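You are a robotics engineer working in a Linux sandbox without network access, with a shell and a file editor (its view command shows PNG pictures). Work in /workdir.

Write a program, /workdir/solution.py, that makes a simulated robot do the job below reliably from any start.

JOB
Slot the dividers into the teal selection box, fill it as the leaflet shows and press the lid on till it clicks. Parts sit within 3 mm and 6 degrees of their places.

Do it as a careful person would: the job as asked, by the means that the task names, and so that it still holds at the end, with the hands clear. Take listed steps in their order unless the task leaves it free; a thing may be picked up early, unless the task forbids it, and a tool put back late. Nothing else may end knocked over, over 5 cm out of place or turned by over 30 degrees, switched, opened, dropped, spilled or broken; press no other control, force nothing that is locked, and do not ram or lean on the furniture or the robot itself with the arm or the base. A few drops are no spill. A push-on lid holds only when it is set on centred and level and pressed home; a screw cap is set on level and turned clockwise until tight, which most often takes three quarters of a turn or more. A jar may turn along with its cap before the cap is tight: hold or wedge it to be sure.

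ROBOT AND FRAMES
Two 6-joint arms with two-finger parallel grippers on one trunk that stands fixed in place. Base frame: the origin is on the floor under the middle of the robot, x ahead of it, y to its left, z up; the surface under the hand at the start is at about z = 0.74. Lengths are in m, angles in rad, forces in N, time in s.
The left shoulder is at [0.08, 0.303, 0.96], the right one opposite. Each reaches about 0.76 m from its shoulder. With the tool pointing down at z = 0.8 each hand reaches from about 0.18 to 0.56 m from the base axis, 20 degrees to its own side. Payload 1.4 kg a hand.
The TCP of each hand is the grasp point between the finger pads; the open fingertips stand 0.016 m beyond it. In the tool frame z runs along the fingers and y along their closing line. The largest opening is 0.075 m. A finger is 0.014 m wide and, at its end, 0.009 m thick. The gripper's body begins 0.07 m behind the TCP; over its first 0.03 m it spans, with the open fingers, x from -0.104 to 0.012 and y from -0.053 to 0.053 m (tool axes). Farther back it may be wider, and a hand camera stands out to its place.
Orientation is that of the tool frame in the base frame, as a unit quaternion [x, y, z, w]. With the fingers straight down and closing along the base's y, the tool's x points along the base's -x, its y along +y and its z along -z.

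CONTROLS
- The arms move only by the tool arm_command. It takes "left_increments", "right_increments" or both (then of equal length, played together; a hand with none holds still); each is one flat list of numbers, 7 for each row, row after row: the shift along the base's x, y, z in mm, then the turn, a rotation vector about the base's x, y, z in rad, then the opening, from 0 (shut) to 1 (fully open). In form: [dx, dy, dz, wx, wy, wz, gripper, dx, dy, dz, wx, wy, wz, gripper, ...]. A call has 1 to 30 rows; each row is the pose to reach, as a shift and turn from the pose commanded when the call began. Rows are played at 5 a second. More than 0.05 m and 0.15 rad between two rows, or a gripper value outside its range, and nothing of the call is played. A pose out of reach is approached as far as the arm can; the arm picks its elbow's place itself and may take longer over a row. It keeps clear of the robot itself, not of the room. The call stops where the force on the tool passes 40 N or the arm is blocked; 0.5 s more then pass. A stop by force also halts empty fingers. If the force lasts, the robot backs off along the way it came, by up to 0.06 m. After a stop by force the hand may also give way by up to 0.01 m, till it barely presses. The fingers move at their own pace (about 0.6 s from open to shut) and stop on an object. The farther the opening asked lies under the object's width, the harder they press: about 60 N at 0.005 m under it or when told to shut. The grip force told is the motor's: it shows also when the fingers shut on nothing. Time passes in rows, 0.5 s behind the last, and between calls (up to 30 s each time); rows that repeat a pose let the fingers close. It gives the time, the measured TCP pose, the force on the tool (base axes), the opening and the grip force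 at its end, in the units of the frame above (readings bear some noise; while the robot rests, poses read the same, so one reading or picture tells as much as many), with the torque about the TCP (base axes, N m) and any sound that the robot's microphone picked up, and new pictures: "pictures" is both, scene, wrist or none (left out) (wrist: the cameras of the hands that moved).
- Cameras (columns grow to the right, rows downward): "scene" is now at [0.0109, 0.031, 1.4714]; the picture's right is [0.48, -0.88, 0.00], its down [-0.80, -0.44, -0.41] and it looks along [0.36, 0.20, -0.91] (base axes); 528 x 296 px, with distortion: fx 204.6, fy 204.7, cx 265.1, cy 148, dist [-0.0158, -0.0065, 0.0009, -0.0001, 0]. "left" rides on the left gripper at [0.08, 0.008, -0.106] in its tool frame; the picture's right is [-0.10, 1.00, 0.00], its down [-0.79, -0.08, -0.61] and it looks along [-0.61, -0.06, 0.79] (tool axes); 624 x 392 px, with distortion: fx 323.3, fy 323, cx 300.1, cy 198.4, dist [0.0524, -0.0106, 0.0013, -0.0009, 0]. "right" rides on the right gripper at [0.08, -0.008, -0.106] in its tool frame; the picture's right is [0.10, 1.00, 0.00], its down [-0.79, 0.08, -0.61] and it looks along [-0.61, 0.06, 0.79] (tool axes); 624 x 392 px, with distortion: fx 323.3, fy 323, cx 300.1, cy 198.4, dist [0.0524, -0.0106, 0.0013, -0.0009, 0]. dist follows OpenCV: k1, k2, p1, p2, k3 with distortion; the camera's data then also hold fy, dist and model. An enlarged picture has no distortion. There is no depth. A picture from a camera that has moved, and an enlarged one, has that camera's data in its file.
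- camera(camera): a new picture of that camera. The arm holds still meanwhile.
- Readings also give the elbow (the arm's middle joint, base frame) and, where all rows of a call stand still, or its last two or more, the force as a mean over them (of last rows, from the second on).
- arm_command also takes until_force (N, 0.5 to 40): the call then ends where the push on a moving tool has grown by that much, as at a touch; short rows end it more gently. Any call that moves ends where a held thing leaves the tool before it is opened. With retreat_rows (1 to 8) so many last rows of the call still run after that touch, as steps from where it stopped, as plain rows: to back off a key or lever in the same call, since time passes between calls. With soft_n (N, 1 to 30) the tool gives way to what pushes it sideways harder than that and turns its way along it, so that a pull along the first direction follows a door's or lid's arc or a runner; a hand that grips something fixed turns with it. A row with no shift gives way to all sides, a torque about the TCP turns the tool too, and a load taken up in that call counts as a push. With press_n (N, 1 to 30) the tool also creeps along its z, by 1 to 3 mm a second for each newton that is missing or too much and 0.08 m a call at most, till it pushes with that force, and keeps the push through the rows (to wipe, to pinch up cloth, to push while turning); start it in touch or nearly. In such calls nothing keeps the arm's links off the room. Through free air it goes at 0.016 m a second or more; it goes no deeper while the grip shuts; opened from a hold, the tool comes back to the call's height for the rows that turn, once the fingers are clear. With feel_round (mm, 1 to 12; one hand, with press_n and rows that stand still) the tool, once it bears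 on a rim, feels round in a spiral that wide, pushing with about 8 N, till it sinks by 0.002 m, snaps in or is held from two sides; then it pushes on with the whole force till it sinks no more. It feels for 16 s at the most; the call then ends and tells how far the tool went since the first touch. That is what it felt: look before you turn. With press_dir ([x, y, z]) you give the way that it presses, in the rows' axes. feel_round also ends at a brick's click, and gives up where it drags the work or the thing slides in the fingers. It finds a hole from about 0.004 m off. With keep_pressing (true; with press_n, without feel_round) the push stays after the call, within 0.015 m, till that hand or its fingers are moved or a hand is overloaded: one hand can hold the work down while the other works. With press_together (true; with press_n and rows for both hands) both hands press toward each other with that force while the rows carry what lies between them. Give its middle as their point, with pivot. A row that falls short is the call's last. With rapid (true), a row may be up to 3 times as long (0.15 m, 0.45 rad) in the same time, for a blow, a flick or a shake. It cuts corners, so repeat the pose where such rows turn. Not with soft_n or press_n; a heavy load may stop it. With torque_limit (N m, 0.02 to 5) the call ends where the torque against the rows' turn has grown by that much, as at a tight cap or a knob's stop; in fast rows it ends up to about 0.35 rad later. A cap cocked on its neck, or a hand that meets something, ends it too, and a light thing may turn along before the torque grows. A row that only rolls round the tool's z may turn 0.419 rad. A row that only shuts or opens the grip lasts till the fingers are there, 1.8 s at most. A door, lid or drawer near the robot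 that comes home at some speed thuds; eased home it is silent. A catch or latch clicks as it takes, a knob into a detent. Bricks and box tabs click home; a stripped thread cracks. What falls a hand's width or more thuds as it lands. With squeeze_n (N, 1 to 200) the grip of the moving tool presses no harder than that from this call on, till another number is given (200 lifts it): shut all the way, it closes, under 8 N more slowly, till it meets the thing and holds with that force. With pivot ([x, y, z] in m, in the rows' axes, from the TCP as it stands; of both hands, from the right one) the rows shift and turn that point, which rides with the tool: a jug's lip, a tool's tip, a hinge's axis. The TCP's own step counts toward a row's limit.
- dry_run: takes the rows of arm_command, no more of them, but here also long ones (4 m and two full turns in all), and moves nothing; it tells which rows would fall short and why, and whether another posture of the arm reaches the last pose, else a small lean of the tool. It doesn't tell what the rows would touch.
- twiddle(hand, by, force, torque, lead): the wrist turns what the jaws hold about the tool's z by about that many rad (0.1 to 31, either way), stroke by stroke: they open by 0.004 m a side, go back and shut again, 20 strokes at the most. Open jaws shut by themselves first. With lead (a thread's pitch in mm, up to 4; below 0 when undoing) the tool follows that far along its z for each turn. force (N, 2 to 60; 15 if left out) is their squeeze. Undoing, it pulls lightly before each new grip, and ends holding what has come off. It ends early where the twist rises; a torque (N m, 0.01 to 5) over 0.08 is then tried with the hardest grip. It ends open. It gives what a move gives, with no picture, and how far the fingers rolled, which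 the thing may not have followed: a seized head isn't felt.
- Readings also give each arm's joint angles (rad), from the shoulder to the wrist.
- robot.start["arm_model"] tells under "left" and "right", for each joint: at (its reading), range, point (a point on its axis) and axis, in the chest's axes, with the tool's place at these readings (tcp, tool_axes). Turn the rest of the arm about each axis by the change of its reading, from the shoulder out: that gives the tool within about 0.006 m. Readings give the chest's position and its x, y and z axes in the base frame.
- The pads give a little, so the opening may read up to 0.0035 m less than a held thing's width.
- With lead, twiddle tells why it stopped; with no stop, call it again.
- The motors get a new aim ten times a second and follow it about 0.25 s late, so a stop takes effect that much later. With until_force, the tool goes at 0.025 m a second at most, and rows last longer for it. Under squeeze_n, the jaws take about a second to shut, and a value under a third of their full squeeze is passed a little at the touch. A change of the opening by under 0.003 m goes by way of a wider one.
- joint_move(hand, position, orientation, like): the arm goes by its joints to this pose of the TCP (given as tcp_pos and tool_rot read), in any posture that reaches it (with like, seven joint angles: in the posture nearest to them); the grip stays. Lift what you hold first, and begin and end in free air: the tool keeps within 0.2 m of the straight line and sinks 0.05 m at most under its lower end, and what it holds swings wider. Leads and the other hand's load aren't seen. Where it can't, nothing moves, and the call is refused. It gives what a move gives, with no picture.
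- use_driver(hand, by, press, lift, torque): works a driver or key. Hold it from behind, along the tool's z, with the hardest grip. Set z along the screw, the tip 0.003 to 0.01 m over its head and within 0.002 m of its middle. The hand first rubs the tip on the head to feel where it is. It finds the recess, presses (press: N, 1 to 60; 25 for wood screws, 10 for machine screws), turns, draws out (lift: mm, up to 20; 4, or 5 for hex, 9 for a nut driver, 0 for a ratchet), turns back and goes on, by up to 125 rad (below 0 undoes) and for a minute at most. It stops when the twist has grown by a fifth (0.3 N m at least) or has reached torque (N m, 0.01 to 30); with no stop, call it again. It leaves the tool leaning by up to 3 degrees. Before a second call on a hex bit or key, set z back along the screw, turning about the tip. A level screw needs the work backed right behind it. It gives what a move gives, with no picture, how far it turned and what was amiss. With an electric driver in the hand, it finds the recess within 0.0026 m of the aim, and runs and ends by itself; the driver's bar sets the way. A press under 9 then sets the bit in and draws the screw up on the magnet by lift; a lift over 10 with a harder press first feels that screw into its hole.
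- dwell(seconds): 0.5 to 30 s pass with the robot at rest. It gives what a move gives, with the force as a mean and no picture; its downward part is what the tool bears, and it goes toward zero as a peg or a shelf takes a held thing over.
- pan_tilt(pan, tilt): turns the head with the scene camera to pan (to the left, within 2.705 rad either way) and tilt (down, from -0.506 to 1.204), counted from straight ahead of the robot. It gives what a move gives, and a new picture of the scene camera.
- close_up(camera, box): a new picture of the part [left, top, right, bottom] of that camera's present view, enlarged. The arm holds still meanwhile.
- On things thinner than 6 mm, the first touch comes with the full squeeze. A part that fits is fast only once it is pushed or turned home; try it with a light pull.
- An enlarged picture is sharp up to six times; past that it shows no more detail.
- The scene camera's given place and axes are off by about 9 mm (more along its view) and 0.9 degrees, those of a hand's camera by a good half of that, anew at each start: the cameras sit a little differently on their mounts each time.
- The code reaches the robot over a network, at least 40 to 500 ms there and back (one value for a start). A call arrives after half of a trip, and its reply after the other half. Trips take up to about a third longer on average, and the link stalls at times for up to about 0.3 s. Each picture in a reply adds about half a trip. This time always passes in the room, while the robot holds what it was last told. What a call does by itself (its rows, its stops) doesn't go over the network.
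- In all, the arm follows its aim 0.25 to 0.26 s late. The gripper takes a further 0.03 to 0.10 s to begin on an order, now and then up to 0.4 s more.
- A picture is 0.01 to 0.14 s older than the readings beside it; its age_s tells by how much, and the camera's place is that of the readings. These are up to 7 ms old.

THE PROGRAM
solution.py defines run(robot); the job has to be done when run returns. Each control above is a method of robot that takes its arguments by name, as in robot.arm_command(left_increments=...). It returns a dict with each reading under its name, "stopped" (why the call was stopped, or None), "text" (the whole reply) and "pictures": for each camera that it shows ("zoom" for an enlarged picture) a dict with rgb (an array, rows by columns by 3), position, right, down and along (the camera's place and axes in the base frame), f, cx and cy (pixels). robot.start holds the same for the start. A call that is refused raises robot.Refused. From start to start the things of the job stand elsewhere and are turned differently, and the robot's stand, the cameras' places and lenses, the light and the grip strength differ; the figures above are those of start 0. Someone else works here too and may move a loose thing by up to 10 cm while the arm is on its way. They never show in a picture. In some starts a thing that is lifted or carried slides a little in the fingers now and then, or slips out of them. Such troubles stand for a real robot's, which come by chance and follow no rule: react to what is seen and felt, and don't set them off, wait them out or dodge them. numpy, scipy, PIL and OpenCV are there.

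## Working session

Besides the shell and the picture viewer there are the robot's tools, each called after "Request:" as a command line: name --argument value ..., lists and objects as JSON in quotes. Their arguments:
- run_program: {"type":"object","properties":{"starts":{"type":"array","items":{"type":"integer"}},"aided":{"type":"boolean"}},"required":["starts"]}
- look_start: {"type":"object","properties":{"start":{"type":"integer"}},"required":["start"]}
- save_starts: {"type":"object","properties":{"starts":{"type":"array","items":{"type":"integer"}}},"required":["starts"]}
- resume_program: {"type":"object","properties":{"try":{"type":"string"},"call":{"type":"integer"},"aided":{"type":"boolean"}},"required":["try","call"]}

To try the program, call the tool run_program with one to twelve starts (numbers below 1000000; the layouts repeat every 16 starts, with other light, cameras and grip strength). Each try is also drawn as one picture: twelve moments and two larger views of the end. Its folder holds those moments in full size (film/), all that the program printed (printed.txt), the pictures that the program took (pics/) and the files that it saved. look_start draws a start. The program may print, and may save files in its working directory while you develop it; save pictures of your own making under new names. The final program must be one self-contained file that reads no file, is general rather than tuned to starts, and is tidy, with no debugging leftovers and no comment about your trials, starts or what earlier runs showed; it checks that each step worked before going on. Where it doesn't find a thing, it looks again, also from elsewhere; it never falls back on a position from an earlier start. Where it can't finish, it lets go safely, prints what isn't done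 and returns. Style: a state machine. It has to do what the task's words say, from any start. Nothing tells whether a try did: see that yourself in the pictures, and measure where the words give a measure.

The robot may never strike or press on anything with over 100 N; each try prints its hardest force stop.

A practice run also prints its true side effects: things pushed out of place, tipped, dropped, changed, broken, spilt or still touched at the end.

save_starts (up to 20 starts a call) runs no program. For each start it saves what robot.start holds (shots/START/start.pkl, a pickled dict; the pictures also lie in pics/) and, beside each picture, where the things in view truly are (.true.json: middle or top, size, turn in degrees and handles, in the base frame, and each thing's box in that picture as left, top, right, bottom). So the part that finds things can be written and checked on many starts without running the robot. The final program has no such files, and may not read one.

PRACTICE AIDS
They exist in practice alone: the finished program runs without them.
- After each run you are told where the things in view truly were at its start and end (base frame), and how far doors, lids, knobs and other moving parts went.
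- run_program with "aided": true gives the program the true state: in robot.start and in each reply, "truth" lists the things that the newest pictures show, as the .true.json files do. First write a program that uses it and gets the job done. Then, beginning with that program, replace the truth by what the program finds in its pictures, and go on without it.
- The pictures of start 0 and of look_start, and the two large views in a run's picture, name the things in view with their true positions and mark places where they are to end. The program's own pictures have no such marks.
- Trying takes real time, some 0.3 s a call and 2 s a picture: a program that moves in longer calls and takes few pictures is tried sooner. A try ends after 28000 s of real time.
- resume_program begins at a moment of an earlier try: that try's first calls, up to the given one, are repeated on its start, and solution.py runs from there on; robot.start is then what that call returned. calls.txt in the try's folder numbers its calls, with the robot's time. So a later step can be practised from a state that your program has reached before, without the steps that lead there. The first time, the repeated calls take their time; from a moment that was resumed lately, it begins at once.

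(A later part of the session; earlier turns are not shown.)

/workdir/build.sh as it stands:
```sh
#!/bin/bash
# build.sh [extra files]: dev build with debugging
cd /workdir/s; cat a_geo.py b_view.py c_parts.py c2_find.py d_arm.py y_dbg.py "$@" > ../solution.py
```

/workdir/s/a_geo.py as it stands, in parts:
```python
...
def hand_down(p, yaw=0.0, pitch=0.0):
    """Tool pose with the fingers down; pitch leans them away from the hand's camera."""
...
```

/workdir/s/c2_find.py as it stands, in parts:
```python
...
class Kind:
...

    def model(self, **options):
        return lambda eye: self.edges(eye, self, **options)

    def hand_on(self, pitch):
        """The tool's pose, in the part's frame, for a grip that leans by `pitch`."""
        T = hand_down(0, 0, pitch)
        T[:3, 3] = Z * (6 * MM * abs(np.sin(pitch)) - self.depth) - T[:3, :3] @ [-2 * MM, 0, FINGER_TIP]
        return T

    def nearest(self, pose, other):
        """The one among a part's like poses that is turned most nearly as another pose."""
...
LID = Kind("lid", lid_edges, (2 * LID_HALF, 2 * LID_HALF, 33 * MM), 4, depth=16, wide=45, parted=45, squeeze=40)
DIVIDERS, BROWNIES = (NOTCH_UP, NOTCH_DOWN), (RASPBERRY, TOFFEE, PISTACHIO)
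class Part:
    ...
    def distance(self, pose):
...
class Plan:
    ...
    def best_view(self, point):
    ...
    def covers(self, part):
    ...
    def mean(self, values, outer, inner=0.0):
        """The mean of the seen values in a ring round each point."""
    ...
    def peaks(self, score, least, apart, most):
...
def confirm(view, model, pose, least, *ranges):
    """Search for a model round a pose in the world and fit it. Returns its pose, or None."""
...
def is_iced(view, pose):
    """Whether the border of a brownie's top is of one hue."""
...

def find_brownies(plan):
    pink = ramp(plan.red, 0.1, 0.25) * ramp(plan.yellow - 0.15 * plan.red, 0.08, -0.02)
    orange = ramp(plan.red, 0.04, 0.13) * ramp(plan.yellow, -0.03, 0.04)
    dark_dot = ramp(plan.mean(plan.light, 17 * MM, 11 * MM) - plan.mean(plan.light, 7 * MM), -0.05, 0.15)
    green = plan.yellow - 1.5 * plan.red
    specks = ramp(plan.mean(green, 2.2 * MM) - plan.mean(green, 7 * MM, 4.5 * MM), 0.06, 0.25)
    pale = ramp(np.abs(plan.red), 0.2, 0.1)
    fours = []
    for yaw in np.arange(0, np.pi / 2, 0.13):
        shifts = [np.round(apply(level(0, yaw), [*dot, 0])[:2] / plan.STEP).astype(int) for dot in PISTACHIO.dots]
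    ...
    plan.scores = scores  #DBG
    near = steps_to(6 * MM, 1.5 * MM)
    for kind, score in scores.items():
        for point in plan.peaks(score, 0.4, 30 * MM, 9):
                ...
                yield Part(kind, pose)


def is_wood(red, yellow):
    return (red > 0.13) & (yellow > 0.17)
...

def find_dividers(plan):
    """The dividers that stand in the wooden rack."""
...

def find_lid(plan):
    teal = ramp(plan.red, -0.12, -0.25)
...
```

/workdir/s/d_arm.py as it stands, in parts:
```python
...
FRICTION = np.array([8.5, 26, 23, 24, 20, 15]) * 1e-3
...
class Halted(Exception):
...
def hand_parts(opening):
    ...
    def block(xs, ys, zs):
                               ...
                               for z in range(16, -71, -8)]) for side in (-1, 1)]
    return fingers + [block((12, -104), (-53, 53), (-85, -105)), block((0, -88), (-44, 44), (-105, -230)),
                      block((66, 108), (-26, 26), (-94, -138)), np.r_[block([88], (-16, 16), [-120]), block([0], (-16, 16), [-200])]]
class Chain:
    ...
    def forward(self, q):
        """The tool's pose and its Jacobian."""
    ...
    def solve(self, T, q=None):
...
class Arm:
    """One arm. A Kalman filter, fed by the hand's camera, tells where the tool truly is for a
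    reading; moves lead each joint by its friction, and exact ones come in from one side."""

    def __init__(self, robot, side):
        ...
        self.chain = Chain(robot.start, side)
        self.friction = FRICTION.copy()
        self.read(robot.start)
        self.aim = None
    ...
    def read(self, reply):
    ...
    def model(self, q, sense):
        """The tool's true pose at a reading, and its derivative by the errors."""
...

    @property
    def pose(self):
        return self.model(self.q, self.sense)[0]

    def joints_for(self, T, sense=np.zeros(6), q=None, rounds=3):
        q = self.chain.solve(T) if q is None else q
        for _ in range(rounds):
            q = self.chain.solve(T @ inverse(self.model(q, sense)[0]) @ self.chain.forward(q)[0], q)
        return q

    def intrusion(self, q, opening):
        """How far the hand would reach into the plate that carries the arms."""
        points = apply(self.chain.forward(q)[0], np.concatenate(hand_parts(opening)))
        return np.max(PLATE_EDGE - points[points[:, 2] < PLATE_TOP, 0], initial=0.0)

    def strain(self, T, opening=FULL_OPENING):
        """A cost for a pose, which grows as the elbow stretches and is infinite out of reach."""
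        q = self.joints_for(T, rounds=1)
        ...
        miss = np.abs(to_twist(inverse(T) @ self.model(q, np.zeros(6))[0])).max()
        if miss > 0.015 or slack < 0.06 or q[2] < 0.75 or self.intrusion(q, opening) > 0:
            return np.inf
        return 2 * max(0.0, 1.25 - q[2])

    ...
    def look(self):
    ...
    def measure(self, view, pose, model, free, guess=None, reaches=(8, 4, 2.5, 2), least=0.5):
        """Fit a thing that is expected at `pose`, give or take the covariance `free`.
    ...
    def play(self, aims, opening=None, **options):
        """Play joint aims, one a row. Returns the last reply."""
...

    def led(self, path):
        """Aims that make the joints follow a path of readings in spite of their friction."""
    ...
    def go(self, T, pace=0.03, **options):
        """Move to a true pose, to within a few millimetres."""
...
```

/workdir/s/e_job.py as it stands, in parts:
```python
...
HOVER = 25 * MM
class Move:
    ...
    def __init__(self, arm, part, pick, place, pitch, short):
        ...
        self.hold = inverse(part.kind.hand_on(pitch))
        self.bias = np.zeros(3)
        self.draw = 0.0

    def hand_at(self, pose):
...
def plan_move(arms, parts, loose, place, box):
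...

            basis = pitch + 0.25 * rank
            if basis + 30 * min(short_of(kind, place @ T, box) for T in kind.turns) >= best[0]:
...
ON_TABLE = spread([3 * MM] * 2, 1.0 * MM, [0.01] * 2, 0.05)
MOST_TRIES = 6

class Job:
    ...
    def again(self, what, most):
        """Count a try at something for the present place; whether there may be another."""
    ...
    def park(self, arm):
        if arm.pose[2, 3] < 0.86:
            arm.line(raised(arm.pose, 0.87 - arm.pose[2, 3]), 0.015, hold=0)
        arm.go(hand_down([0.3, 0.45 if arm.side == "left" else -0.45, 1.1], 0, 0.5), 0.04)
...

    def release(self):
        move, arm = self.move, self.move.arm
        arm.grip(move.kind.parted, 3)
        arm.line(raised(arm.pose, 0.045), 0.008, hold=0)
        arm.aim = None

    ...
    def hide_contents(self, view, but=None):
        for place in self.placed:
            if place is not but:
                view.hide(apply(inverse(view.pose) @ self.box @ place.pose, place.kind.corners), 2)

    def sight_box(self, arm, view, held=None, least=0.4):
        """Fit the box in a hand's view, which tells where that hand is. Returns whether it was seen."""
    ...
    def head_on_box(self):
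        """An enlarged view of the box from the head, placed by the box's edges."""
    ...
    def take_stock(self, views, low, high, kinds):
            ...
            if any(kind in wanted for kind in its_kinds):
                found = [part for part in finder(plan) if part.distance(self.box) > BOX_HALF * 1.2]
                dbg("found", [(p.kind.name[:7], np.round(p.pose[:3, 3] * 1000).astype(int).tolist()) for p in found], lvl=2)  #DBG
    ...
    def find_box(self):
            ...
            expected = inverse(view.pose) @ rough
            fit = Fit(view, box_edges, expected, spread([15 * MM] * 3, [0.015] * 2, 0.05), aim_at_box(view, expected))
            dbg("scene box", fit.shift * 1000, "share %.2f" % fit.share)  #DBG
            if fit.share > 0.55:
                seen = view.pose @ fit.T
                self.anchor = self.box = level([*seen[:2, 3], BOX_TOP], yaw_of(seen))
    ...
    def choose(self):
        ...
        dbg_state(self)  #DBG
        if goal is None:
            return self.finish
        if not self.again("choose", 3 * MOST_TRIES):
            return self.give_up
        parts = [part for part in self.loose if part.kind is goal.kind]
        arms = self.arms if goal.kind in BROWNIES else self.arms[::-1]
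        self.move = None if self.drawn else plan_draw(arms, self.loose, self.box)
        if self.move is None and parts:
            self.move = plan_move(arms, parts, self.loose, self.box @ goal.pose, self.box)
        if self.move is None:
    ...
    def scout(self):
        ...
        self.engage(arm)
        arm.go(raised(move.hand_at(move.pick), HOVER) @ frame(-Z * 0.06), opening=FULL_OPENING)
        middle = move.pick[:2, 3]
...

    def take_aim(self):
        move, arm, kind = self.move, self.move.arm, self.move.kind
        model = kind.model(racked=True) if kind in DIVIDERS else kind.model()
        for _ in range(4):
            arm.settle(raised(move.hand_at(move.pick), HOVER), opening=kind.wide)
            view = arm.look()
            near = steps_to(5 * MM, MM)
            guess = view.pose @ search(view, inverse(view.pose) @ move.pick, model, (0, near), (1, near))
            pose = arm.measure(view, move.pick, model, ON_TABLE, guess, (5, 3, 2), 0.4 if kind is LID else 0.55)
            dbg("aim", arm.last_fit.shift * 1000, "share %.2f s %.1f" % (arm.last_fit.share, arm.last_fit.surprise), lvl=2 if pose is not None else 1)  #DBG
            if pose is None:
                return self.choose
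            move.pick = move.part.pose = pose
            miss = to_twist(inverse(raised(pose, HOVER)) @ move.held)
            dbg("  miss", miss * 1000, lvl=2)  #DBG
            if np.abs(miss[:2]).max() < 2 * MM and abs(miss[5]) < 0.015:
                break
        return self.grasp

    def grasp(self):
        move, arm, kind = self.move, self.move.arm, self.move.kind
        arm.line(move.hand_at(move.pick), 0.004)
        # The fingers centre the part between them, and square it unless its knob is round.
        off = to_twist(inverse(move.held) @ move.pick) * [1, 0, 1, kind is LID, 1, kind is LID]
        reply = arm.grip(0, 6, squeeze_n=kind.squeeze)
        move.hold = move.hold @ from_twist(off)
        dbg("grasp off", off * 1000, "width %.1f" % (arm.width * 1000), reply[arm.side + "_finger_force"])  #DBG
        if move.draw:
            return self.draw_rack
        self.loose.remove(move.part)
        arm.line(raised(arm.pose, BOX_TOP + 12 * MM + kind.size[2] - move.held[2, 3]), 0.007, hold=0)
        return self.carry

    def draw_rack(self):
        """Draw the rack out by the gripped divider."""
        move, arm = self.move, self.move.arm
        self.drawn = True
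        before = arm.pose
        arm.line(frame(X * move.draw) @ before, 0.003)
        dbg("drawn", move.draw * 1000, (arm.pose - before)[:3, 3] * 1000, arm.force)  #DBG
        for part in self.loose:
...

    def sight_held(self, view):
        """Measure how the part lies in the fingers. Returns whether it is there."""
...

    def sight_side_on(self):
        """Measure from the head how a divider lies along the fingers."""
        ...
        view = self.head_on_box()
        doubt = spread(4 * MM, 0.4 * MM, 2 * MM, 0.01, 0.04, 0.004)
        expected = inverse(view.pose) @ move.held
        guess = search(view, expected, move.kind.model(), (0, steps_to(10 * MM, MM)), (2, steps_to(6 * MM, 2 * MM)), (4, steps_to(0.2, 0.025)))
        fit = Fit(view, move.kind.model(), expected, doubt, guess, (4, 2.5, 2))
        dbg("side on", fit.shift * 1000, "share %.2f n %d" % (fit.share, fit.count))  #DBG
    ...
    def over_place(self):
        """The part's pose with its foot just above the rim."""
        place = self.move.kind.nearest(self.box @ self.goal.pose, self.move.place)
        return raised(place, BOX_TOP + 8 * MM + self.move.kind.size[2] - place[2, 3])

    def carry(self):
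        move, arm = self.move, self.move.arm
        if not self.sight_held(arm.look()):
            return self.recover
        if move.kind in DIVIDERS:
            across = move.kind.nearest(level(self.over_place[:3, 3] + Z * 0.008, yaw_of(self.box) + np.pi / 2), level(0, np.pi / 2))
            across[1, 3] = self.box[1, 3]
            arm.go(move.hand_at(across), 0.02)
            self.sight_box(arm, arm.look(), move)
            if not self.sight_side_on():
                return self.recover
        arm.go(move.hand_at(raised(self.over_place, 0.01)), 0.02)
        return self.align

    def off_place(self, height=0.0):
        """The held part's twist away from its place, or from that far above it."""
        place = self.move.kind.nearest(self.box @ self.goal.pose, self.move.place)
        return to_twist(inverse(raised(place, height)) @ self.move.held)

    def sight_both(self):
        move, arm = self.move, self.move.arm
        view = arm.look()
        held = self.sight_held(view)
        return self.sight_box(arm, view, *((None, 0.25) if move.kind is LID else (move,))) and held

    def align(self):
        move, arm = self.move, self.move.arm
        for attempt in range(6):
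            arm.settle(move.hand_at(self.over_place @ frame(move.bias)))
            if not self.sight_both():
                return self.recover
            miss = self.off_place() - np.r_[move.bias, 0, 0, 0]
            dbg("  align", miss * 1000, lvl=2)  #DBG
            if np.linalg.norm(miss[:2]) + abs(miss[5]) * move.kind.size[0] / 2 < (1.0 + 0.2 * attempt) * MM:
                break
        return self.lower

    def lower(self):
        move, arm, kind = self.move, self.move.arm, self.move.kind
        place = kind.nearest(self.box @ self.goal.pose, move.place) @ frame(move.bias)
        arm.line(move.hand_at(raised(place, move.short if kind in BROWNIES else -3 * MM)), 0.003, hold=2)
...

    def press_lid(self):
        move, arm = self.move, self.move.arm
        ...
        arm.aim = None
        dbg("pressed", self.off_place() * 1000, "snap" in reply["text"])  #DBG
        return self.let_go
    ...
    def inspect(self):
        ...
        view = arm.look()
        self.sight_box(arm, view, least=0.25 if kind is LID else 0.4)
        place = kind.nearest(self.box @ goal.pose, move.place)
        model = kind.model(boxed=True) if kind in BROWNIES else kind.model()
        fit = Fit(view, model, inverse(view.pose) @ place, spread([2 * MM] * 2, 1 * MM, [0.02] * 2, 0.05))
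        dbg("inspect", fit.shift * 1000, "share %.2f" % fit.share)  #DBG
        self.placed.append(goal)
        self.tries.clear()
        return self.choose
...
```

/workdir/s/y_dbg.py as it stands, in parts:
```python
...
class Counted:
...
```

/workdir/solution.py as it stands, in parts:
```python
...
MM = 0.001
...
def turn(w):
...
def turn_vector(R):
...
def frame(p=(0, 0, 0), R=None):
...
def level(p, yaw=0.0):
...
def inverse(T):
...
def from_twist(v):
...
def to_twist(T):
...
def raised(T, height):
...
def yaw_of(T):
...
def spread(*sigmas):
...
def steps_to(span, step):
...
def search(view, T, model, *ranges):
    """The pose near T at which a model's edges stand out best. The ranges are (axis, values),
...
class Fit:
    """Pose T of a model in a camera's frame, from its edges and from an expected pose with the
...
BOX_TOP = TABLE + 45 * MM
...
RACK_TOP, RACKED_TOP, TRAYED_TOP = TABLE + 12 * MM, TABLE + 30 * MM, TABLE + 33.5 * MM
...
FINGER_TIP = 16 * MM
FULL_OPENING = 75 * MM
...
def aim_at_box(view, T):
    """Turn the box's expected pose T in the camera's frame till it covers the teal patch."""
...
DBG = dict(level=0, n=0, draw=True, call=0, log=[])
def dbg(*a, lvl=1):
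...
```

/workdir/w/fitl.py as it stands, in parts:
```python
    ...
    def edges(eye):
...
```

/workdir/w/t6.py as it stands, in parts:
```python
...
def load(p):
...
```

```bash
cd /workdir && cat > s/x10.py <<'E'
def run(robot):
    robot = Counted(robot)
    arms = [Arm(robot, s) for s in ("left", "right")]
    for a in arms: a.go(hand_down([0.3, 0.45 if a.side == "left" else -0.45, 1.1], 0, 0.5), 0.04)
    log = []
    a = arms[0]
    T = hand_down([0.39, -0.05, 0.87], 0, 0.5)
    a.go(T)
    for mode in ('neutral', 'hold', 'long'):
        for s in (np.array([1, -1, 1, -1, 1, -1.]), np.array([-1, 1, -1, 1, -1, 1.])):
            cmd = a.q + s * (FRICTION + 0.012)
            for k in range(12):
                if k and mode != 'hold': cmd = cmd + s * 0.002
                rows = [a.q + 0.0 * s] * 2 + [cmd] * 3 if mode == 'neutral' else [cmd] * 3 if mode == 'hold' else [cmd] * 12
                r = a.play(rows)
                log.append((cmd.copy(), a.q.copy(), r[a.side + '_tcp_pos'], r[a.side + '_tool_rot']))
    pickle.dump(log, open('log.pkl', 'wb'))
E
./build.sh x10.py; cat > w/t10.py <<'E'
import pickle,numpy as np,sys
L=pickle.load(open(sys.argv[1]+'/log.pkl','rb')); n=int(sys.argv[2])
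for k in range(0,len(L),n):
    B=L[k:k+n]; print('block',k//n)
    for j in range(6):
        print('  j%d'%j,'lag',' '.join('%3.0f'%((b[0]-b[1])[j]*1000) for b in B),' | q',' '.join('%3.0f'%((b[1]-B[0][1])[j]*1000) for b in B))
E
```

```text
(no output)
```

Request:
run_program --starts '[23]'

```text
start 23: the program ran to its end; ended at 149 s after 77 calls; force stops 0; side effects: none; picture: runs/027_start23/film.png
truly, at the start (base frame, m): 
truly, at the end (base frame, m):
```

```bash
cd /workdir && python3 w/t10.py runs/027_start23 12
```

```text
block 0
  j0 lag   6   4   6   8  10  10  11   9   8   8  10   7  | q   0   4   4   4   4   6   7  11  14  16  16  21
  j1 lag -34 -36 -37 -39 -41 -43 -43 -40 -42 -42 -44 -41  | q   0   0  -1  -1  -1  -1  -3  -8  -8 -10 -10 -15
  j2 lag  18  20  22  24  22  19  21  21  21  22  24  22  | q   0   0   0   0   4   9   9  11  13  14  14  18
  j3 lag -21 -23 -25 -27 -23 -20 -22 -21 -23 -21 -23 -23  | q   0   0   0   0  -6 -11 -11 -14 -14 -18 -18 -20
  j4 lag  22  21  23  25  27  23  25  24  24  19  21  16  | q   0   3   3   3   3   9   9  12  14  21  21  28
  j5 lag -13 -10 -12 -14  -9  -9  -8  -6  -8 -10  -7  -9  | q   0  -5  -5  -5 -12 -14 -17 -21 -21 -21 -26 -26
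block 1
  j0 lag  -8  -8  -9  -7  -7  -8  -8  -6  -7  -5  -7  -7  | q   0  -2  -3  -7  -9 -10 -12 -16 -17 -21 -21 -23
  j1 lag  28  30  23  23  22  24  21  23  21  23  25  27  | q   0   0   9  11  14  14  19  19  23  23  23  23
  j2 lag -21 -19 -15 -17 -13 -15 -12 -14 -11 -13 -15 -15  | q   0  -4 -10 -10 -16 -16 -21 -21 -26 -26 -26 -28
  j3 lag  20  18  15  17  16  18  13  15  10  12  14  16  | q   0   4   9   9  12  12  19  19  26  26  26  26
  j4 lag -21 -20 -22 -19 -19 -19 -21 -18 -20 -19 -21 -19  | q   0  -3  -3  -8 -10 -12 -12 -17 -17 -20 -20 -24
  j5 lag  13   8   7   5   9  11   9   8  10  12  10   9  | q   0   7  10  14  12  12  16  19  19  19  23  26
block 2
  j0 lag   7   7   7   7   7   7   7   7   6   6   6   6  | q   0   0   0   0   0   0   0   0   1   1   1   1
  j1 lag -34 -34 -34 -34 -34 -34 -33 -33 -33 -33 -33 -33  | q   0   0   0   0   0   0  -1  -1  -1  -1  -1  -1
  j2 lag  23  23  23  23  21  21  21  21  21  19  19  19  | q   0   0   0   0   2   2   2   2   2   4   4   4
  j3 lag -24 -22 -22 -22 -22 -22 -22 -22 -22 -22 -22 -22  | q   0  -2  -2  -2  -2  -2  -2  -2  -2  -2  -2  -2
  j4 lag  25  25  23  23  23  23  23  23  23  23  23  23  | q   0   0   2   2   2   2   2   2   2   2   2   2
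  j5 lag -10 -10 -10 -10 -10 -10 -10 -10 -10 -10 -10 -10  | q   0   0   0   0   0   0   0   0   0   0   0   0
block 3
  j0 lag  -6  -5  -5  -5  -5  -5  -5  -5  -5  -5  -3  -3  | q   0  -1  -1  -1  -1  -1  -1  -1  -1  -1  -3  -3
  j1 lag  28  28  28  28  28  26  26  26  26  26  26  26  | q   0   0   0   0   0   2   2   2   2   2   2   2
  j2 lag -23 -23 -21 -21 -21 -19 -19 -19 -17 -17 -17 -17  | q   0   0  -2  -2  -2  -4  -4  -4  -6  -6  -6  -6
  j3 lag  20  20  20  20  20  20  20  20  20  20  20  20  | q   0   0   0   0   0   0   0   0   0   0   0   0
  j4 lag -21 -21 -21 -21 -21 -21 -20 -20 -20 -20 -20 -20  | q   0   0   0   0   0   0  -1  -1  -1  -1  -1  -1
  j5 lag  13  13  13  13  13  13  13  13  13  13  13  13  | q   0   0   0   0   0   0   0   0   0   0   0   0
block 4
  j0 lag  10   8   8  10  11   7   9  10  10   7   9   9  | q   0   4   6   6   7  13  13  14  16  21  21  23
  j1 lag -34 -36 -38 -39 -39 -41 -41 -41 -42 -42 -44 -44  | q   0   0   0  -1  -3  -3  -5  -7  -8 -10 -10 -12
  j2 lag  28  24  25  23  23  25  21  21  19  20  22  24  | q   0   6   7  11  13  13  19  21  25  26  26  26
  j3 lag -27 -24 -26 -19 -21 -22 -18 -20 -19 -17 -19 -21  | q   0  -5  -5 -14 -14 -15 -21 -21 -24 -28 -28 -28
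  j4 lag  25  21  21  23  25  20  22  24  26  19  21  21  | q   0   6   8   8   8  15  15  15  15  24  24  26
  j5 lag  -7  -9 -11  -6  -8 -12  -7  -9  -6  -8 -10 -12  | q   0   0   0  -7  -7  -5 -12 -12 -17 -17 -17 -17
block 5
  j0 lag  -6  -8  -7  -7  -7  -7  -6  -6  -6  -8  -7  -7  | q   0   0  -3  -5  -7  -9 -12 -14 -16 -16 -19 -21
  j1 lag  19  21  21  23  23  25  17  19  21  23  23  25  | q   0   0   2   2   4   4  14  14  14  14  16  16
  j2 lag  -4  -4  -6  -8  -9 -11  -9  -9 -11 -13 -14 -14  | q   0  -2  -2  -2  -3  -3  -7  -9  -9  -9 -10 -12
  j3 lag  11  13  14  16  18  20  11  13  15  17  19  21  | q   0   0   1   1   1   1  12  12  12  12  12  12
  j4 lag -21 -23 -18 -20 -22 -22 -18 -20 -22 -22 -19 -21  | q   0   0  -7  -7  -7  -9 -15 -15 -15 -17 -22 -22
  j5 lag  11  13  10  12   9  11   9  11   8  10   9  11  | q   0   0   5   5  10  10  14  14  19  19  22  22
```

View /workdir/runs/025_start23/pics/391_left.png

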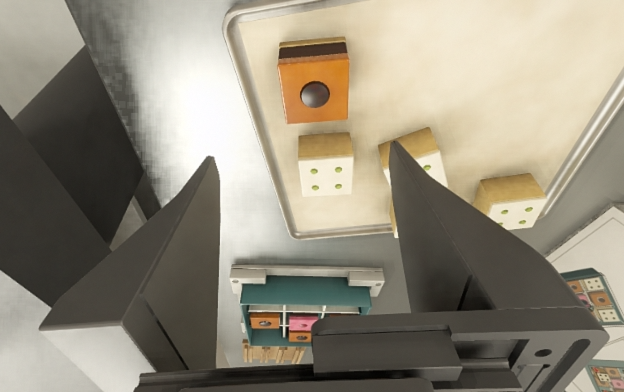

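```bash
cd /workdir && python3 - <<'E'
p='s/d_arm.py'; s=open(p).read()
s=s.replace("""        self.friction = FRICTION.copy()
""","""        self.leads = np.array([-FRICTION, FRICTION])
""")
s=s.replace("""    reading; moves lead each joint by its friction, and exact ones come in from one side.""","""    reading. Moves lead each joint by its friction and droop, which are learnt on the way.""")
s=s.replace("""    return fingers + [block((12, -104), (-53, 53), (-85, -105)), block((0, -88), (-44, 44), (-105, -230)),""",
"""    body = min(half + 35, 53)
    return fingers + [block((12, -104), (-body, body), (-75, -105)), block((-6, -82), (-36, 36), (-105, -230)),""")
s=s.replace("q[2] < 0.75 or","q[2] < 0.7 or").replace("return 2 * max(0.0, 1.25 - q[2])","return 1.2 * max(0.0, 1.15 - q[2]) + 3 * max(0.0, 0.9 - q[2])")
a=s.index("    def led(self, path):")
s=s[:a]+'''    def lead(self, sense):
        """By how much the aims must lead the readings for the joints to slide in a sense."""
        return self.leads.mean(0) + sense * np.ptp(self.leads, axis=0) / 2

    def follow(self, path, rate, hold=1, **options):
        """Make the joints follow a path of readings; learn at a rate from where they end."""
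        path = np.array(path)
        steps = gaussian_filter1d(np.diff(np.r_[[self.q], path], axis=0), 0.8, axis=0, mode="nearest")
        senses = np.clip(steps * len(path) / 0.002, -1, 1)
        for sense in senses:
            self.sense = np.where(np.abs(sense) > 0.9, np.sign(sense), self.sense)
        aims = list(path + self.lead(senses))
        reply = self.play(aims + aims[-1:] * hold, **options)
        nominal = np.array([-FRICTION, FRICTION])
        self.leads += rate * (path[-1] - self.q) * (senses[-1] * [[-1], [1]] > 0.9)
        self.leads = nominal + np.clip(self.leads - nominal, -0.9 * FRICTION, 0.9 * FRICTION)
        dbg("follow", self.side, (self.q - path[-1]) * 1000, "leads", np.round(self.leads * 1000).astype(int).tolist(), lvl=3)  #DBG
        return reply

    def go(self, T, pace=0.03, **options):
        """Move to a true pose, to within a few millimetres. The joints turn evenly, and so does the height change."""
        goal = self.joints_for(T)
        ends = [self.chain.forward(q)[0] for q in (self.q, goal)]
        count = int(max(np.linalg.norm(ends[1][:3, 3] - ends[0][:3, 3]), np.abs(goal - self.q).max() / 3) / pace) + 2
        path = []
        for part in np.arange(1, count + 1) / count:
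            part = (part + np.sin(np.pi * part / 2) ** 2) / 2
            q = self.q + (goal - self.q) * part
            between = self.chain.forward(q)[0]
            between[2, 3] = ends[0][2, 3] + (ends[1][2, 3] - ends[0][2, 3]) * part
            path.append(self.chain.solve(between, q))
        return self.follow(path, 0.3, **options)

    def line(self, T, pace=0.003, rate=0.6, **options):
        """Move the tool slowly along a straight line to a true pose."""
        start = self.pose
        gap = to_twist(inverse(start) @ T)
        count = int(max(np.linalg.norm(gap[:3]), 0.1 * np.linalg.norm(gap[3:])) / pace) + 2
        change = self.joints_for(T, self.sense, self.q) - self.q
        sense = np.where(np.abs(change) > 0.004, np.sign(change), self.sense)
        path, q = [], self.q
        for part in np.arange(1, count + 1) / count:
            q = self.joints_for(start @ from_twist(gap * part), sense, q, rounds=2)
            path.append(q)
        return self.follow(path, rate, **options)

    def trim(self, T, within=0.5 * MM):
        """Take up a small miss in x, y and heading with the wrist, whose joints slip in the finest steps."""
        for attempt in range(6):
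            pose, J = self.model(self.q, self.sense)
            miss = np.r_[(T - pose)[:2, 3], turn_vector(T[:3, :3] @ pose[:3, :3].T)[2]]
            dbg("trim", miss * 1000, lvl=3)  #DBG
            if np.linalg.norm(miss * [1, 1, 0.07]) < within * (1 + attempt / 5):
                break
            step = np.r_[0, 0, 0, np.linalg.solve(J[np.ix_([0, 1, 5], [3, 4, 5])], miss)]
            sense = np.where(np.abs(step) > 0.0015, np.sign(step), self.sense)
            step = (step - self.errors[12:18] * (sense - self.sense)) * (np.abs(step) > 0.0015)
            self.follow([self.q + np.sign(step) * np.maximum(0.85 * np.abs(step), 0.002)], 0.7, hold=2)

    def grip(self, opening, rows=4, **options):
        """Work the fingers, or press, with the joints at ease."""
        return self.play([self.q + self.lead(0)] * rows, opening, **options)

'''
open(p,'w').write(s)

p='s/c2_find.py'; s=open(p).read()
s=s.replace('''    def model(self, **options):
        return lambda eye: self.edges(eye, self, **options)

    def hand_on(self, pitch):
        """The tool's pose, in the part's frame, for a grip that leans by `pitch`."""
        T = hand_down(0, 0, pitch)
        T[:3, 3] = Z * (6 * MM * abs(np.sin(pitch)) - self.depth) - T[:3, :3] @ [-2 * MM, 0, FINGER_TIP]
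''','''    def model(self, **options):
        return lambda eye: self.edges(eye, self, **options)

    def hand_on(self, pitch, depth=None):
        """The tool's pose, in the part's frame, for a grip that leans by `pitch`."""
        T = hand_down(0, 0, pitch)
        T[:3, 3] = Z * (6 * MM * abs(np.sin(pitch)) - (depth or self.depth)) - T[:3, :3] @ [-2 * MM, 0, FINGER_TIP]
''')
s=s.replace("def find_brownies(plan):","def find_brownies(plan, known):").replace("def find_dividers(plan):","def find_dividers(plan, known):").replace("def find_lid(plan):","def find_lid(plan, known):")
a=s.index("    near = steps_to(6 * MM, 1.5 * MM)\n    for kind, score in scores.items():"); b=s.index("def is_wood")
s=s[:a]+'''    leads = [(part.kind, part.pose[:3, 3]) for part in known if part.kind in BROWNIES and plan.covers(part)]
    leads += [(kind, point) for kind, score in scores.items() for point in plan.peaks(score, 0.4, 20 * MM, 12)]
    near, found = steps_to(9 * MM, 1.5 * MM), []
    for kind, point in leads:
        if any(part.distance(level(point)) < 30 * MM for part in found):
            continue
        view, start = plan.best_view(point), level([*point[:2], TRAYED_TOP])
        pose = confirm(view, kind.model(), start, 0.7, (0, near), (1, near), (5, np.arange(0, np.pi / 2, 0.13)))
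        if pose is not None and (is_iced(view, pose) or confirm(view, kind.model(), pose, 0.85) is not None):
            found.append(Part(kind, pose))
    return found


'''+s[b:]
open(p,'w').write(s)

p='s/e_job.py'; s=open(p).read()
s=s.replace("found = [part for part in finder(plan) if","found = [part for part in finder(plan, self.loose) if")
s=s.replace("basis = pitch + 0.25 * rank","basis = pitch + 2 * max(0.0, pitch - 0.35) + 0.25 * rank")
s=s.replace("        self.bias = np.zeros(3)\n","        self.warp = np.eye(4)\n")
s=s.replace('''            fit = Fit(view, box_edges, expected, spread([15 * MM] * 3, [0.015] * 2, 0.05), aim_at_box(view, expected))
''','''            guesses = [aim_at_box(view, frame(k * expected[:3, 3]) @ expected) for k in steps_to(0.06, 0.02)]
            fit = max((Fit(view, box_edges, expected, spread([20 * MM] * 3, [0.015] * 2, 0.05), guess) for guess in guesses),
                      key=lambda fit: fit.share)
''').replace("if fit.share > 0.55:\n                seen","if fit.share > 0.7:\n                seen")
s=s.replace("@ frame(-Z * 0.06), opening=FULL_OPENING)","@ frame(-Z * 0.06), opening=move.kind.wide)")
a=s.index("    def take_aim(self):"); b=s.index("    def draw_rack(self):")
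s=s[:a]+'''    def take_aim(self):
        move, arm, kind = self.move, self.move.arm, self.move.kind
        for _ in range(3):
            arm.line(raised(move.hand_at(move.pick), HOVER), 0.007)
            view = arm.look()
            near = steps_to(8 * MM, MM)
            guess = view.pose @ search(view, inverse(view.pose) @ move.pick, move.looks, (0, near), (1, near))
            pose = arm.measure(view, move.pick, move.looks, ON_TABLE, guess, (5, 3, 2), 0.4 if kind is LID else 0.55)
            dbg("aim", arm.last_fit.shift * 1000, "share %.2f s %.1f" % (arm.last_fit.share, arm.last_fit.surprise), lvl=2 if pose is not None else 1)  #DBG
            if pose is None:
                return self.choose
            move.pick = move.part.pose = pose
            miss = to_twist(inverse(raised(pose, HOVER)) @ move.held)
            dbg("  miss", miss * 1000, lvl=2)  #DBG
            if np.abs(miss[:2]).max() < 5 * MM and abs(miss[5]) < 0.04:
                break
        return self.grasp

    def grasp(self):
        move, arm, kind = self.move, self.move.arm, self.move.kind
        for _ in range(3):
            arm.line(move.hand_at(move.pick), 0.004)
            if abs((move.held - move.pick)[2, 3]) < 2 * MM:
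                break
        arm.trim(move.hand_at(move.pick), 0.9 * MM)
        view = arm.look()
        fit = Fit(view, move.looks, inverse(view.pose) @ move.pick, spread([0.8 * MM] * 2, 0.6 * MM, [0.004] * 2, 0.01), reaches=(6, 3, 2))
        dbg("last look", fit.shift * 1000, "share %.2f" % fit.share)  #DBG
        if fit.share < 0.35:
            return self.back_off
        # The fingers centre the part between them, and square it unless its knob is round.
        off = to_twist(inverse(move.held) @ view.pose @ fit.T) * [1, 0, 1, kind is LID, 1, kind is LID]
        reply = arm.grip(0, 6, squeeze_n=kind.squeeze)
        move.hold = move.hold @ from_twist(off)
        dbg("grasp off", off * 1000, "width %.1f" % (arm.width * 1000), reply[arm.side + "_finger_force"])  #DBG
        if not move.gripped:
            return self.back_off
        if move.draw:
            return self.draw_rack
        if kind in BROWNIES:
            self.learn_warp(arm.look())
        self.loose.remove(move.part)
        arm.line(raised(arm.pose, BOX_TOP + 12 * MM + kind.size[2] - move.held[2, 3]), 0.007, 0.3, hold=0)
        return self.carry

    def back_off(self):
        dbg("BACK OFF")  #DBG
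        self.release(self.move.kind.wide)
        return self.choose

'''+s[b:]
s=s.replace("arm.line(frame(X * move.draw) @ before, 0.003)","arm.line(frame(X * move.draw) @ before, 0.003, 0)")
s=s.replace('''    def release(self):
        move, arm = self.move, self.move.arm
        arm.grip(move.kind.parted, 3)
        arm.line(raised(arm.pose, 0.045), 0.008, hold=0)
''','''    def release(self, opening=None):
        move, arm = self.move, self.move.arm
        arm.grip(opening or move.kind.parted, 4)
        arm.line(raised(arm.pose, 0.045), 0.008, 0, hold=0)
''')
s=s.replace('''    @property
    def held(self):
        return self.arm.pose @ self.hold
''','''    @property
    def held(self):
        return self.arm.pose @ self.hold

    @property
    def looks(self):
        return self.kind.model(racked=True) if self.kind in DIVIDERS else self.kind.model()

    @property
    def held_looks(self):
        return self.kind.model(width=self.arm.width + MM) if self.kind in BROWNIES else self.kind.model()

    @property
    def gripped(self):
        low, high = (1, 5) if self.kind in DIVIDERS else (24, 44) if self.kind in BROWNIES else (20, 31)
        return low * MM < self.arm.width < high * MM
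''')
a=s.index("    def sight_held(self, view):"); b=s.index("    def sight_side_on")
s=s[:a]+'''    def seek_held(self, view, reach, tilt):
        """Search for a brownie or the lid in the fingers, as far as it may have slid and turned."""
        move = self.move
        T = inverse(move.arm.mount) @ move.hold @ move.warp
        near = steps_to(reach, 1.5 * MM)
        guess = search(view, T, move.held_looks, (0, near), (2, near), (4, steps_to(tilt, 0.04)))
        fits = [Fit(view, move.held_looks, start, IN_FINGERS, reaches=(5, 3, 2, 2)) for start in (T, guess)]
        fit = max(fits, key=lambda fit: fit.count + 3 * (fit is fits[0]))
        dbg("seek held", to_twist(inverse(T) @ fit.T) * 1000, "share %.2f n %d w %.1f" % (fit.share, fit.count, move.arm.width * 1000))  #DBG
        return fit

    def learn_warp(self, view):
        """Note how far the fit of a freshly squeezed brownie is from where it truly is."""
        fit = self.seek_held(view, 3 * MM, 0.04)
        self.move.warp = inverse(self.move.hold) @ self.move.arm.mount @ fit.T
        self.move.match = fit.share

    def sight_held(self, view):
        """Measure how the part lies in the fingers. Returns whether it is there."""
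        move, arm, kind = self.move, self.move.arm, self.move.kind
        expected = inverse(arm.mount) @ move.hold @ move.warp
        if kind in BROWNIES:
            fit = Fit(view, move.held_looks, expected, spread([0.15 * MM] * 3, [0.004] * 3), reaches=(2,))
            dbg("held still", "share %.2f of %.2f" % (fit.share, move.match), lvl=2)  #DBG
            if fit.share > max(0.45, 0.8 * move.match):
                return True
            fit = self.seek_held(view, 12 * MM, 0.6)
            move.match = fit.share
        else:
            doubt = IN_FINGERS if kind is LID else spread(0.2 * MM, 0.3 * MM, 0.3 * MM, 0.01, 0.003, 0.01)
            fit = Fit(view, move.held_looks, expected, doubt)
            dbg("held", fit.shift * 1000, "share %.2f n %d w %.1f" % (fit.share, fit.count, arm.width * 1000), lvl=2 if fit.share > 0.4 and fit.surprise < 2 else 1)  #DBG
        if fit.share > 0.4:
            move.hold = arm.mount @ fit.T @ inverse(move.warp)
        return fit.share > 0.4

'''+s[b:]
s=s.replace("MOST_TRIES = 6","IN_FINGERS = spread(3 * MM, 0.5 * MM, 3 * MM, 0.015, 0.08, 0.03)\nMOST_TRIES = 6")
s=s.replace("        self.warp = np.eye(4)\n","        self.warp, self.match = np.eye(4), 1.0\n")
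s=s.replace('''        doubt = spread(4 * MM, 0.4 * MM, 2 * MM, 0.01, 0.04, 0.004)
        expected = inverse(view.pose) @ move.held
        guess = search(view, expected, move.kind.model(), (0, steps_to(10 * MM, MM)), (2, steps_to(6 * MM, 2 * MM)), (4, steps_to(0.2, 0.025)))
''','''        doubt = spread(4 * MM, 0.4 * MM, 2 * MM, 0.01, 0.1, 0.004)
        expected = inverse(view.pose) @ move.held
        guess = search(view, expected, move.kind.model(), (0, steps_to(14 * MM, MM)), (2, steps_to(9 * MM, 1.5 * MM)), (4, steps_to(0.5, 0.02)))
''')
a=s.index("    def carry(self):"); b=s.index("    def press_lid(self):")
s=s[:a]+'''    def carry(self):
        move, arm = self.move, self.move.arm
        if not move.gripped:
            return self.recover
        if move.kind in DIVIDERS:
            shown = level([max(self.box[0, 3], 0.36), self.box[1, 3], BOX_TOP + 42 * MM], yaw_of(self.box) + np.pi / 2)
            shown = move.kind.nearest(shown, move.pick)
            shown[:3, :3] = turn(Y * 0.2) @ shown[:3, :3]
            arm.go(move.hand_at(shown), 0.02)
            view = arm.look()
            self.sight_box(arm, view, move)
            self.sight_held(view)
            if not self.sight_side_on():
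                return self.recover
        elif not self.sight_held(arm.look()):
            return self.recover
        arm.go(move.hand_at(raised(self.over_place, 0.012)), 0.02)
        return self.align

    @property
    def place(self):
        return self.move.kind.nearest(self.box @ self.goal.pose, self.move.place)

    def miss(self, pose):
        """The held part's twist away from a pose, and how far that puts its ends off sideways."""
        twist = to_twist(inverse(pose) @ self.move.held)
        return twist, np.linalg.norm(twist[:2]) + abs(twist[5]) * self.move.kind.size[0] / 2

    def sight_both(self):
        move, arm = self.move, self.move.arm
        view = arm.look()
        held = self.sight_held(view)
        return self.sight_box(arm, view, *((None, 0.25) if move.kind is LID else (move,))) and held

    def align(self):
        move, arm = self.move, self.move.arm
        arm.line(move.hand_at(self.over_place))
        for attempt in range(6):
            if not self.sight_both():
                return self.recover
            twist, off = self.miss(self.over_place)
            dbg("  align", twist * 1000, lvl=2)  #DBG
            if off < ((2.0 if move.kind in BROWNIES else 1.0) + 0.2 * attempt) * MM and np.abs(twist[3:5]).max() < 0.025:
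                break
            if off > 3 * MM or np.abs(twist[3:5]).max() > 0.015:
                arm.line(move.hand_at(self.over_place))
            arm.trim(move.hand_at(self.over_place))
        return self.lower_brownie if move.kind in BROWNIES else self.lower

    def lower_brownie(self):
        move, arm = self.move, self.move.arm
        arm.line(move.hand_at(raised(self.place, move.short + MM)))
        for attempt in range(5):
            if not self.sight_both():
                return self.recover
            target = raised(self.place, move.short)
            twist, off = self.miss(target)
            dbg("lowered", twist * 1000, arm.force)  #DBG
            level_enough = twist[2] < 3 * MM and np.abs(twist[3:5]).max() < 0.03
            if level_enough and off < (0.8 + 0.1 * attempt) * MM:
                break
            if not level_enough:
                arm.line(move.hand_at(raised(target, MM)))
            arm.trim(move.hand_at(target))
        return self.let_go

    def lower(self):
        move, arm, kind = self.move, self.move.arm, self.move.kind
        arm.line(move.hand_at(raised(self.place, -3 * MM)), 0.003, 0, hold=2)
        if kind is LID:
            return self.press_lid
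        self.sight_box(arm, arm.look(), move)
        twist, _ = self.miss(self.place)
        dbg("lowered", twist * 1000, arm.force)  #DBG
        if (twist[2] > 2.5 * MM or np.abs(twist[:2]).max() > 1.8 * MM) and self.again("lower", 3):
            arm.line(raised(arm.pose, self.over_place[2, 3] + 8 * MM - move.held[2, 3]), 0.006, 0)
            return self.carry
        return self.let_go

'''+s[b:]
s=s.replace("self.off_place() * 1000","self.miss(self.place)[0] * 1000")
s=s.replace('''        place = self.move.kind.nearest(self.box @ self.goal.pose, self.move.place)
        return raised(place, BOX_TOP + 8 * MM + self.move.kind.size[2] - place[2, 3])''','''        return raised(self.place, BOX_TOP + 8 * MM + self.move.kind.size[2] - self.place[2, 3])''')
s=s.replace('''        self.sight_box(arm, view, least=0.25 if kind is LID else 0.4)
        place = kind.nearest(self.box @ goal.pose, move.place)
''','''        place = self.place
        self.placed.append(goal)
        self.sight_box(arm, view, least=0.25 if kind is LID else 0.4)
''').replace('''spread([2 * MM] * 2, 1 * MM, [0.02] * 2, 0.05))
        dbg("inspect", fit.shift * 1000, "share %.2f" % fit.share)  #DBG
        self.placed.append(goal)
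''','''spread([3 * MM] * 2, 0.3 * MM, [0.003] * 2, 0.06))
        dbg("inspect", fit.shift * 1000, "share %.2f" % fit.share, "world", (place[:3, :3] @ fit.shift[:3] * 1000)[:2])  #DBG
''')
s=s.replace('''        for place in self.placed:
            if place is not but:
''','''        for place in self.placed:
            if place is not but and place.kind is not LID:
''')
s=s.replace("arm.line(raised(arm.pose, 0.87 - arm.pose[2, 3]), 0.015, hold=0)","arm.line(raised(arm.pose, 0.87 - arm.pose[2, 3]), 0.015, 0, hold=0)")
s=s.replace('''        if goal is None:
            return self.finish
''','''        if goal is None:
            return self.finish
        if goal.kind is LID and self.again("audit", 1):  #DBG
            self.park(self.busy)  #DBG
            view = self.head_on_box()  #DBG
            for place in self.placed[4:]:  #DBG
                fit = Fit(view, place.kind.model(boxed=True), inverse(view.pose) @ self.box @ place.pose, spread([3 * MM] * 2, 0.3 * MM, [0.003] * 2, 0.06))  #DBG
                dbg("audit", place.kind.name[:7], place.pose[:2, 3] * 1000, fit.shift * 1000, "share %.2f" % fit.share)  #DBG
''')
open(p,'w').write(s)
E
./build.sh e_job.py; python3 -c "import solution"; grep -n "settle\|\.bias\|off_place\|\.friction" solution.py
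```

```text
(no output)
```

Request:
run_program --starts '[16,19,23,29]'

```text
start 16: the program ran to its end; ended at 188 s after 104 calls; force stops 0; side effects: sel divider0 is still touched; picture: runs/028_start16/film.png
truly, at the start (base frame, m): 
truly, at the end (base frame, m): cream divider middle [0.333, 0.082, 0.8], turned -90.0 degrees; cream divider middle [0.265, -0.146, 0.759], turned -93.0 degrees; cream divider middle [0.297, -0.149, 0.759], turned -93.0 degrees; cream divider middle [0.33, -0.151, 0.759], turned -93.0 degrees; raspberry brownie middle [0.295, 0.283, 0.759], turned -38.0 degrees; toffee brownie middle [0.324, 0.431, 0.759], turned -112.0 degrees; toffee brownie middle [0.397, 0.408, 0.759], turned -107.0 degrees; toffee brownie middle [0.469, 0.385, 0.759], turned -110.0 degrees; toffee brownie middle [0.448, 0.317, 0.759], turned -105.0 degrees; pistachio blondie middle [0.297, 0.353, 0.759], turned -85.0 degrees; pistachio blondie middle [0.375, 0.34, 0.759], turned -107.0 degrees; pistachio blondie middle [0.354, 0.273, 0.759], turned -110.0 degrees; pistachio blondie middle [0.426, 0.25, 0.759], turned -105.0 degrees; clear lid middle [0.427, -0.188, 0.756], turned -8.0 degrees; teal selection box middle [0.29, 0.084, 0.765], turned -90.0 degrees; divider rack middle [0.281, -0.148, 0.748], turned -93.0 degrees
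Not done: notch-up divider, notch-up divider, notch-down divider, notch-down divider, raspberry brownie, toffee brownie, toffee brownie, toffee brownie, toffee brownie, pistachio blondie, pistachio blondie, pistachio blondie, pistachio blondie, lid

start 19: the program ran to its end; ended at 210 s after 104 calls; force stops 0; side effects: sel divider3 is still touched; picture: runs/028_start19/film.png
truly, at the start (base frame, m): 
truly, at the end (base frame, m): cream divider middle [0.313, -0.013, 0.761], turned -90.0 degrees; cream divider middle [0.366, -0.013, 0.761], turned -90.0 degrees; cream divider middle [0.296, -0.233, 0.759], turned -88.0 degrees; cream divider middle [0.369, -0.069, 0.818], turned -89.0 degrees; raspberry brownie middle [0.33, 0.156, 0.759], turned 58.0 degrees; toffee brownie middle [0.307, 0.308, 0.759], turned -90.0 degrees; toffee brownie middle [0.371, 0.322, 0.759], turned -158.0 degrees; toffee brownie middle [0.458, 0.319, 0.759], turned -88.0 degrees; toffee brownie middle [0.485, 0.24, 0.759], turned 17.0 degrees; pistachio blondie middle [0.312, 0.237, 0.759], turned -90.0 degrees; pistachio blondie middle [0.388, 0.243, 0.759], turned -85.0 degrees; pistachio blondie middle [0.401, 0.159, 0.759], turned 159.0 degrees; pistachio blondie middle [0.48, 0.176, 0.759], turned 30.0 degrees; clear lid middle [0.501, -0.306, 0.756], turned -96.0 degrees; teal selection box middle [0.34, -0.014, 0.765], turned -90.0 degrees; divider rack middle [0.28, -0.233, 0.748], turned -88.0 degrees
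Not done: notch-down divider, notch-down divider, raspberry brownie, toffee brownie, toffee brownie, toffee brownie, toffee brownie, pistachio blondie, pistachio blondie, pistachio blondie, pistachio blondie, lid

start 23: the program ran to its end; ended at 405 s after 212 calls; force stops 0; side effects: sel divider0 is still touched; sel divider2 is still touched; sel bite4 is still touched; picture: runs/028_start23/film.png
truly, at the start (base frame, m): 
truly, at the end (base frame, m): cream divider middle [0.312, -0.114, 0.761], turned -90.0 degrees; cream divider middle [0.366, -0.114, 0.761], turned -90.0 degrees; cream divider middle [0.339, -0.14, 0.761], turned 180.0 degrees; cream divider middle [0.339, -0.087, 0.761], turned -180.0 degrees; raspberry brownie middle [0.337, -0.109, 0.765], turned -90.0 degrees; toffee brownie middle [0.328, 0.243, 0.759], turned -82.0 degrees; toffee brownie middle [0.39, 0.252, 0.759], turned -42.0 degrees; toffee brownie middle [0.501, 0.269, 0.759], turned -180.0 degrees; toffee brownie middle [0.334, -0.155, 0.791], turned -124.0 degrees; pistachio blondie middle [0.343, 0.173, 0.759], turned -82.0 degrees; pistachio blondie middle [0.41, 0.176, 0.759], turned -151.0 degrees; pistachio blondie middle [0.431, 0.119, 0.759], turned -80.0 degrees; pistachio blondie middle [0.506, 0.134, 0.759], turned -75.0 degrees; clear lid middle [0.476, -0.397, 0.756], turned -104.0 degrees; teal selection box middle [0.339, -0.114, 0.765], turned -90.0 degrees; divider rack middle [0.288, -0.359, 0.748], turned -95.0 degrees
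Not done: toffee brownie, toffee brownie, toffee brownie, toffee brownie, pistachio blondie, pistachio blondie, pistachio blondie, pistachio blondie, lid

start 29: the program ran to its end; ended at 238 s after 120 calls; force stops 0; side effects: sel divider3 is still touched; sel divider3 does not stay where it was left; picture: runs/028_start29/film.png
truly, at the start (base frame, m): 
truly, at the end (base frame, m): cream divider middle [0.363, -0.116, 0.761], turned 89.0 degrees; cream divider middle [0.417, -0.116, 0.761], turned -91.0 degrees; cream divider middle [0.352, -0.355, 0.759], turned -71.0 degrees; cream divider middle [0.388, -0.09, 0.803], turned -3.0 degrees; raspberry brownie middle [0.328, 0.054, 0.759], turned 24.0 degrees; toffee brownie middle [0.333, 0.216, 0.759], turned -145.0 degrees; toffee brownie middle [0.399, 0.208, 0.759], turned -89.0 degrees; toffee brownie middle [0.483, 0.208, 0.759], turned 37.0 degrees; toffee brownie middle [0.475, 0.136, 0.759], turned -87.0 degrees; pistachio blondie middle [0.323, 0.137, 0.759], turned -94.0 degrees; pistachio blondie middle [0.399, 0.137, 0.759], turned -89.0 degrees; pistachio blondie middle [0.398, 0.066, 0.759], turned -92.0 degrees; pistachio blondie middle [0.465, 0.045, 0.759], turned -90.0 degrees; clear lid middle [0.561, -0.413, 0.756], turned -82.0 degrees; teal selection box middle [0.39, -0.115, 0.765], turned -90.0 degrees; brownie tray middle [0.399, 0.137, 0.745], turned -90.0 degrees
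Not done: notch-down divider, notch-down divider, raspberry brownie, toffee brownie, toffee brownie, toffee brownie, toffee brownie, pistachio blondie, pistachio blondie, pistachio blondie, pistachio blondie, lid
```

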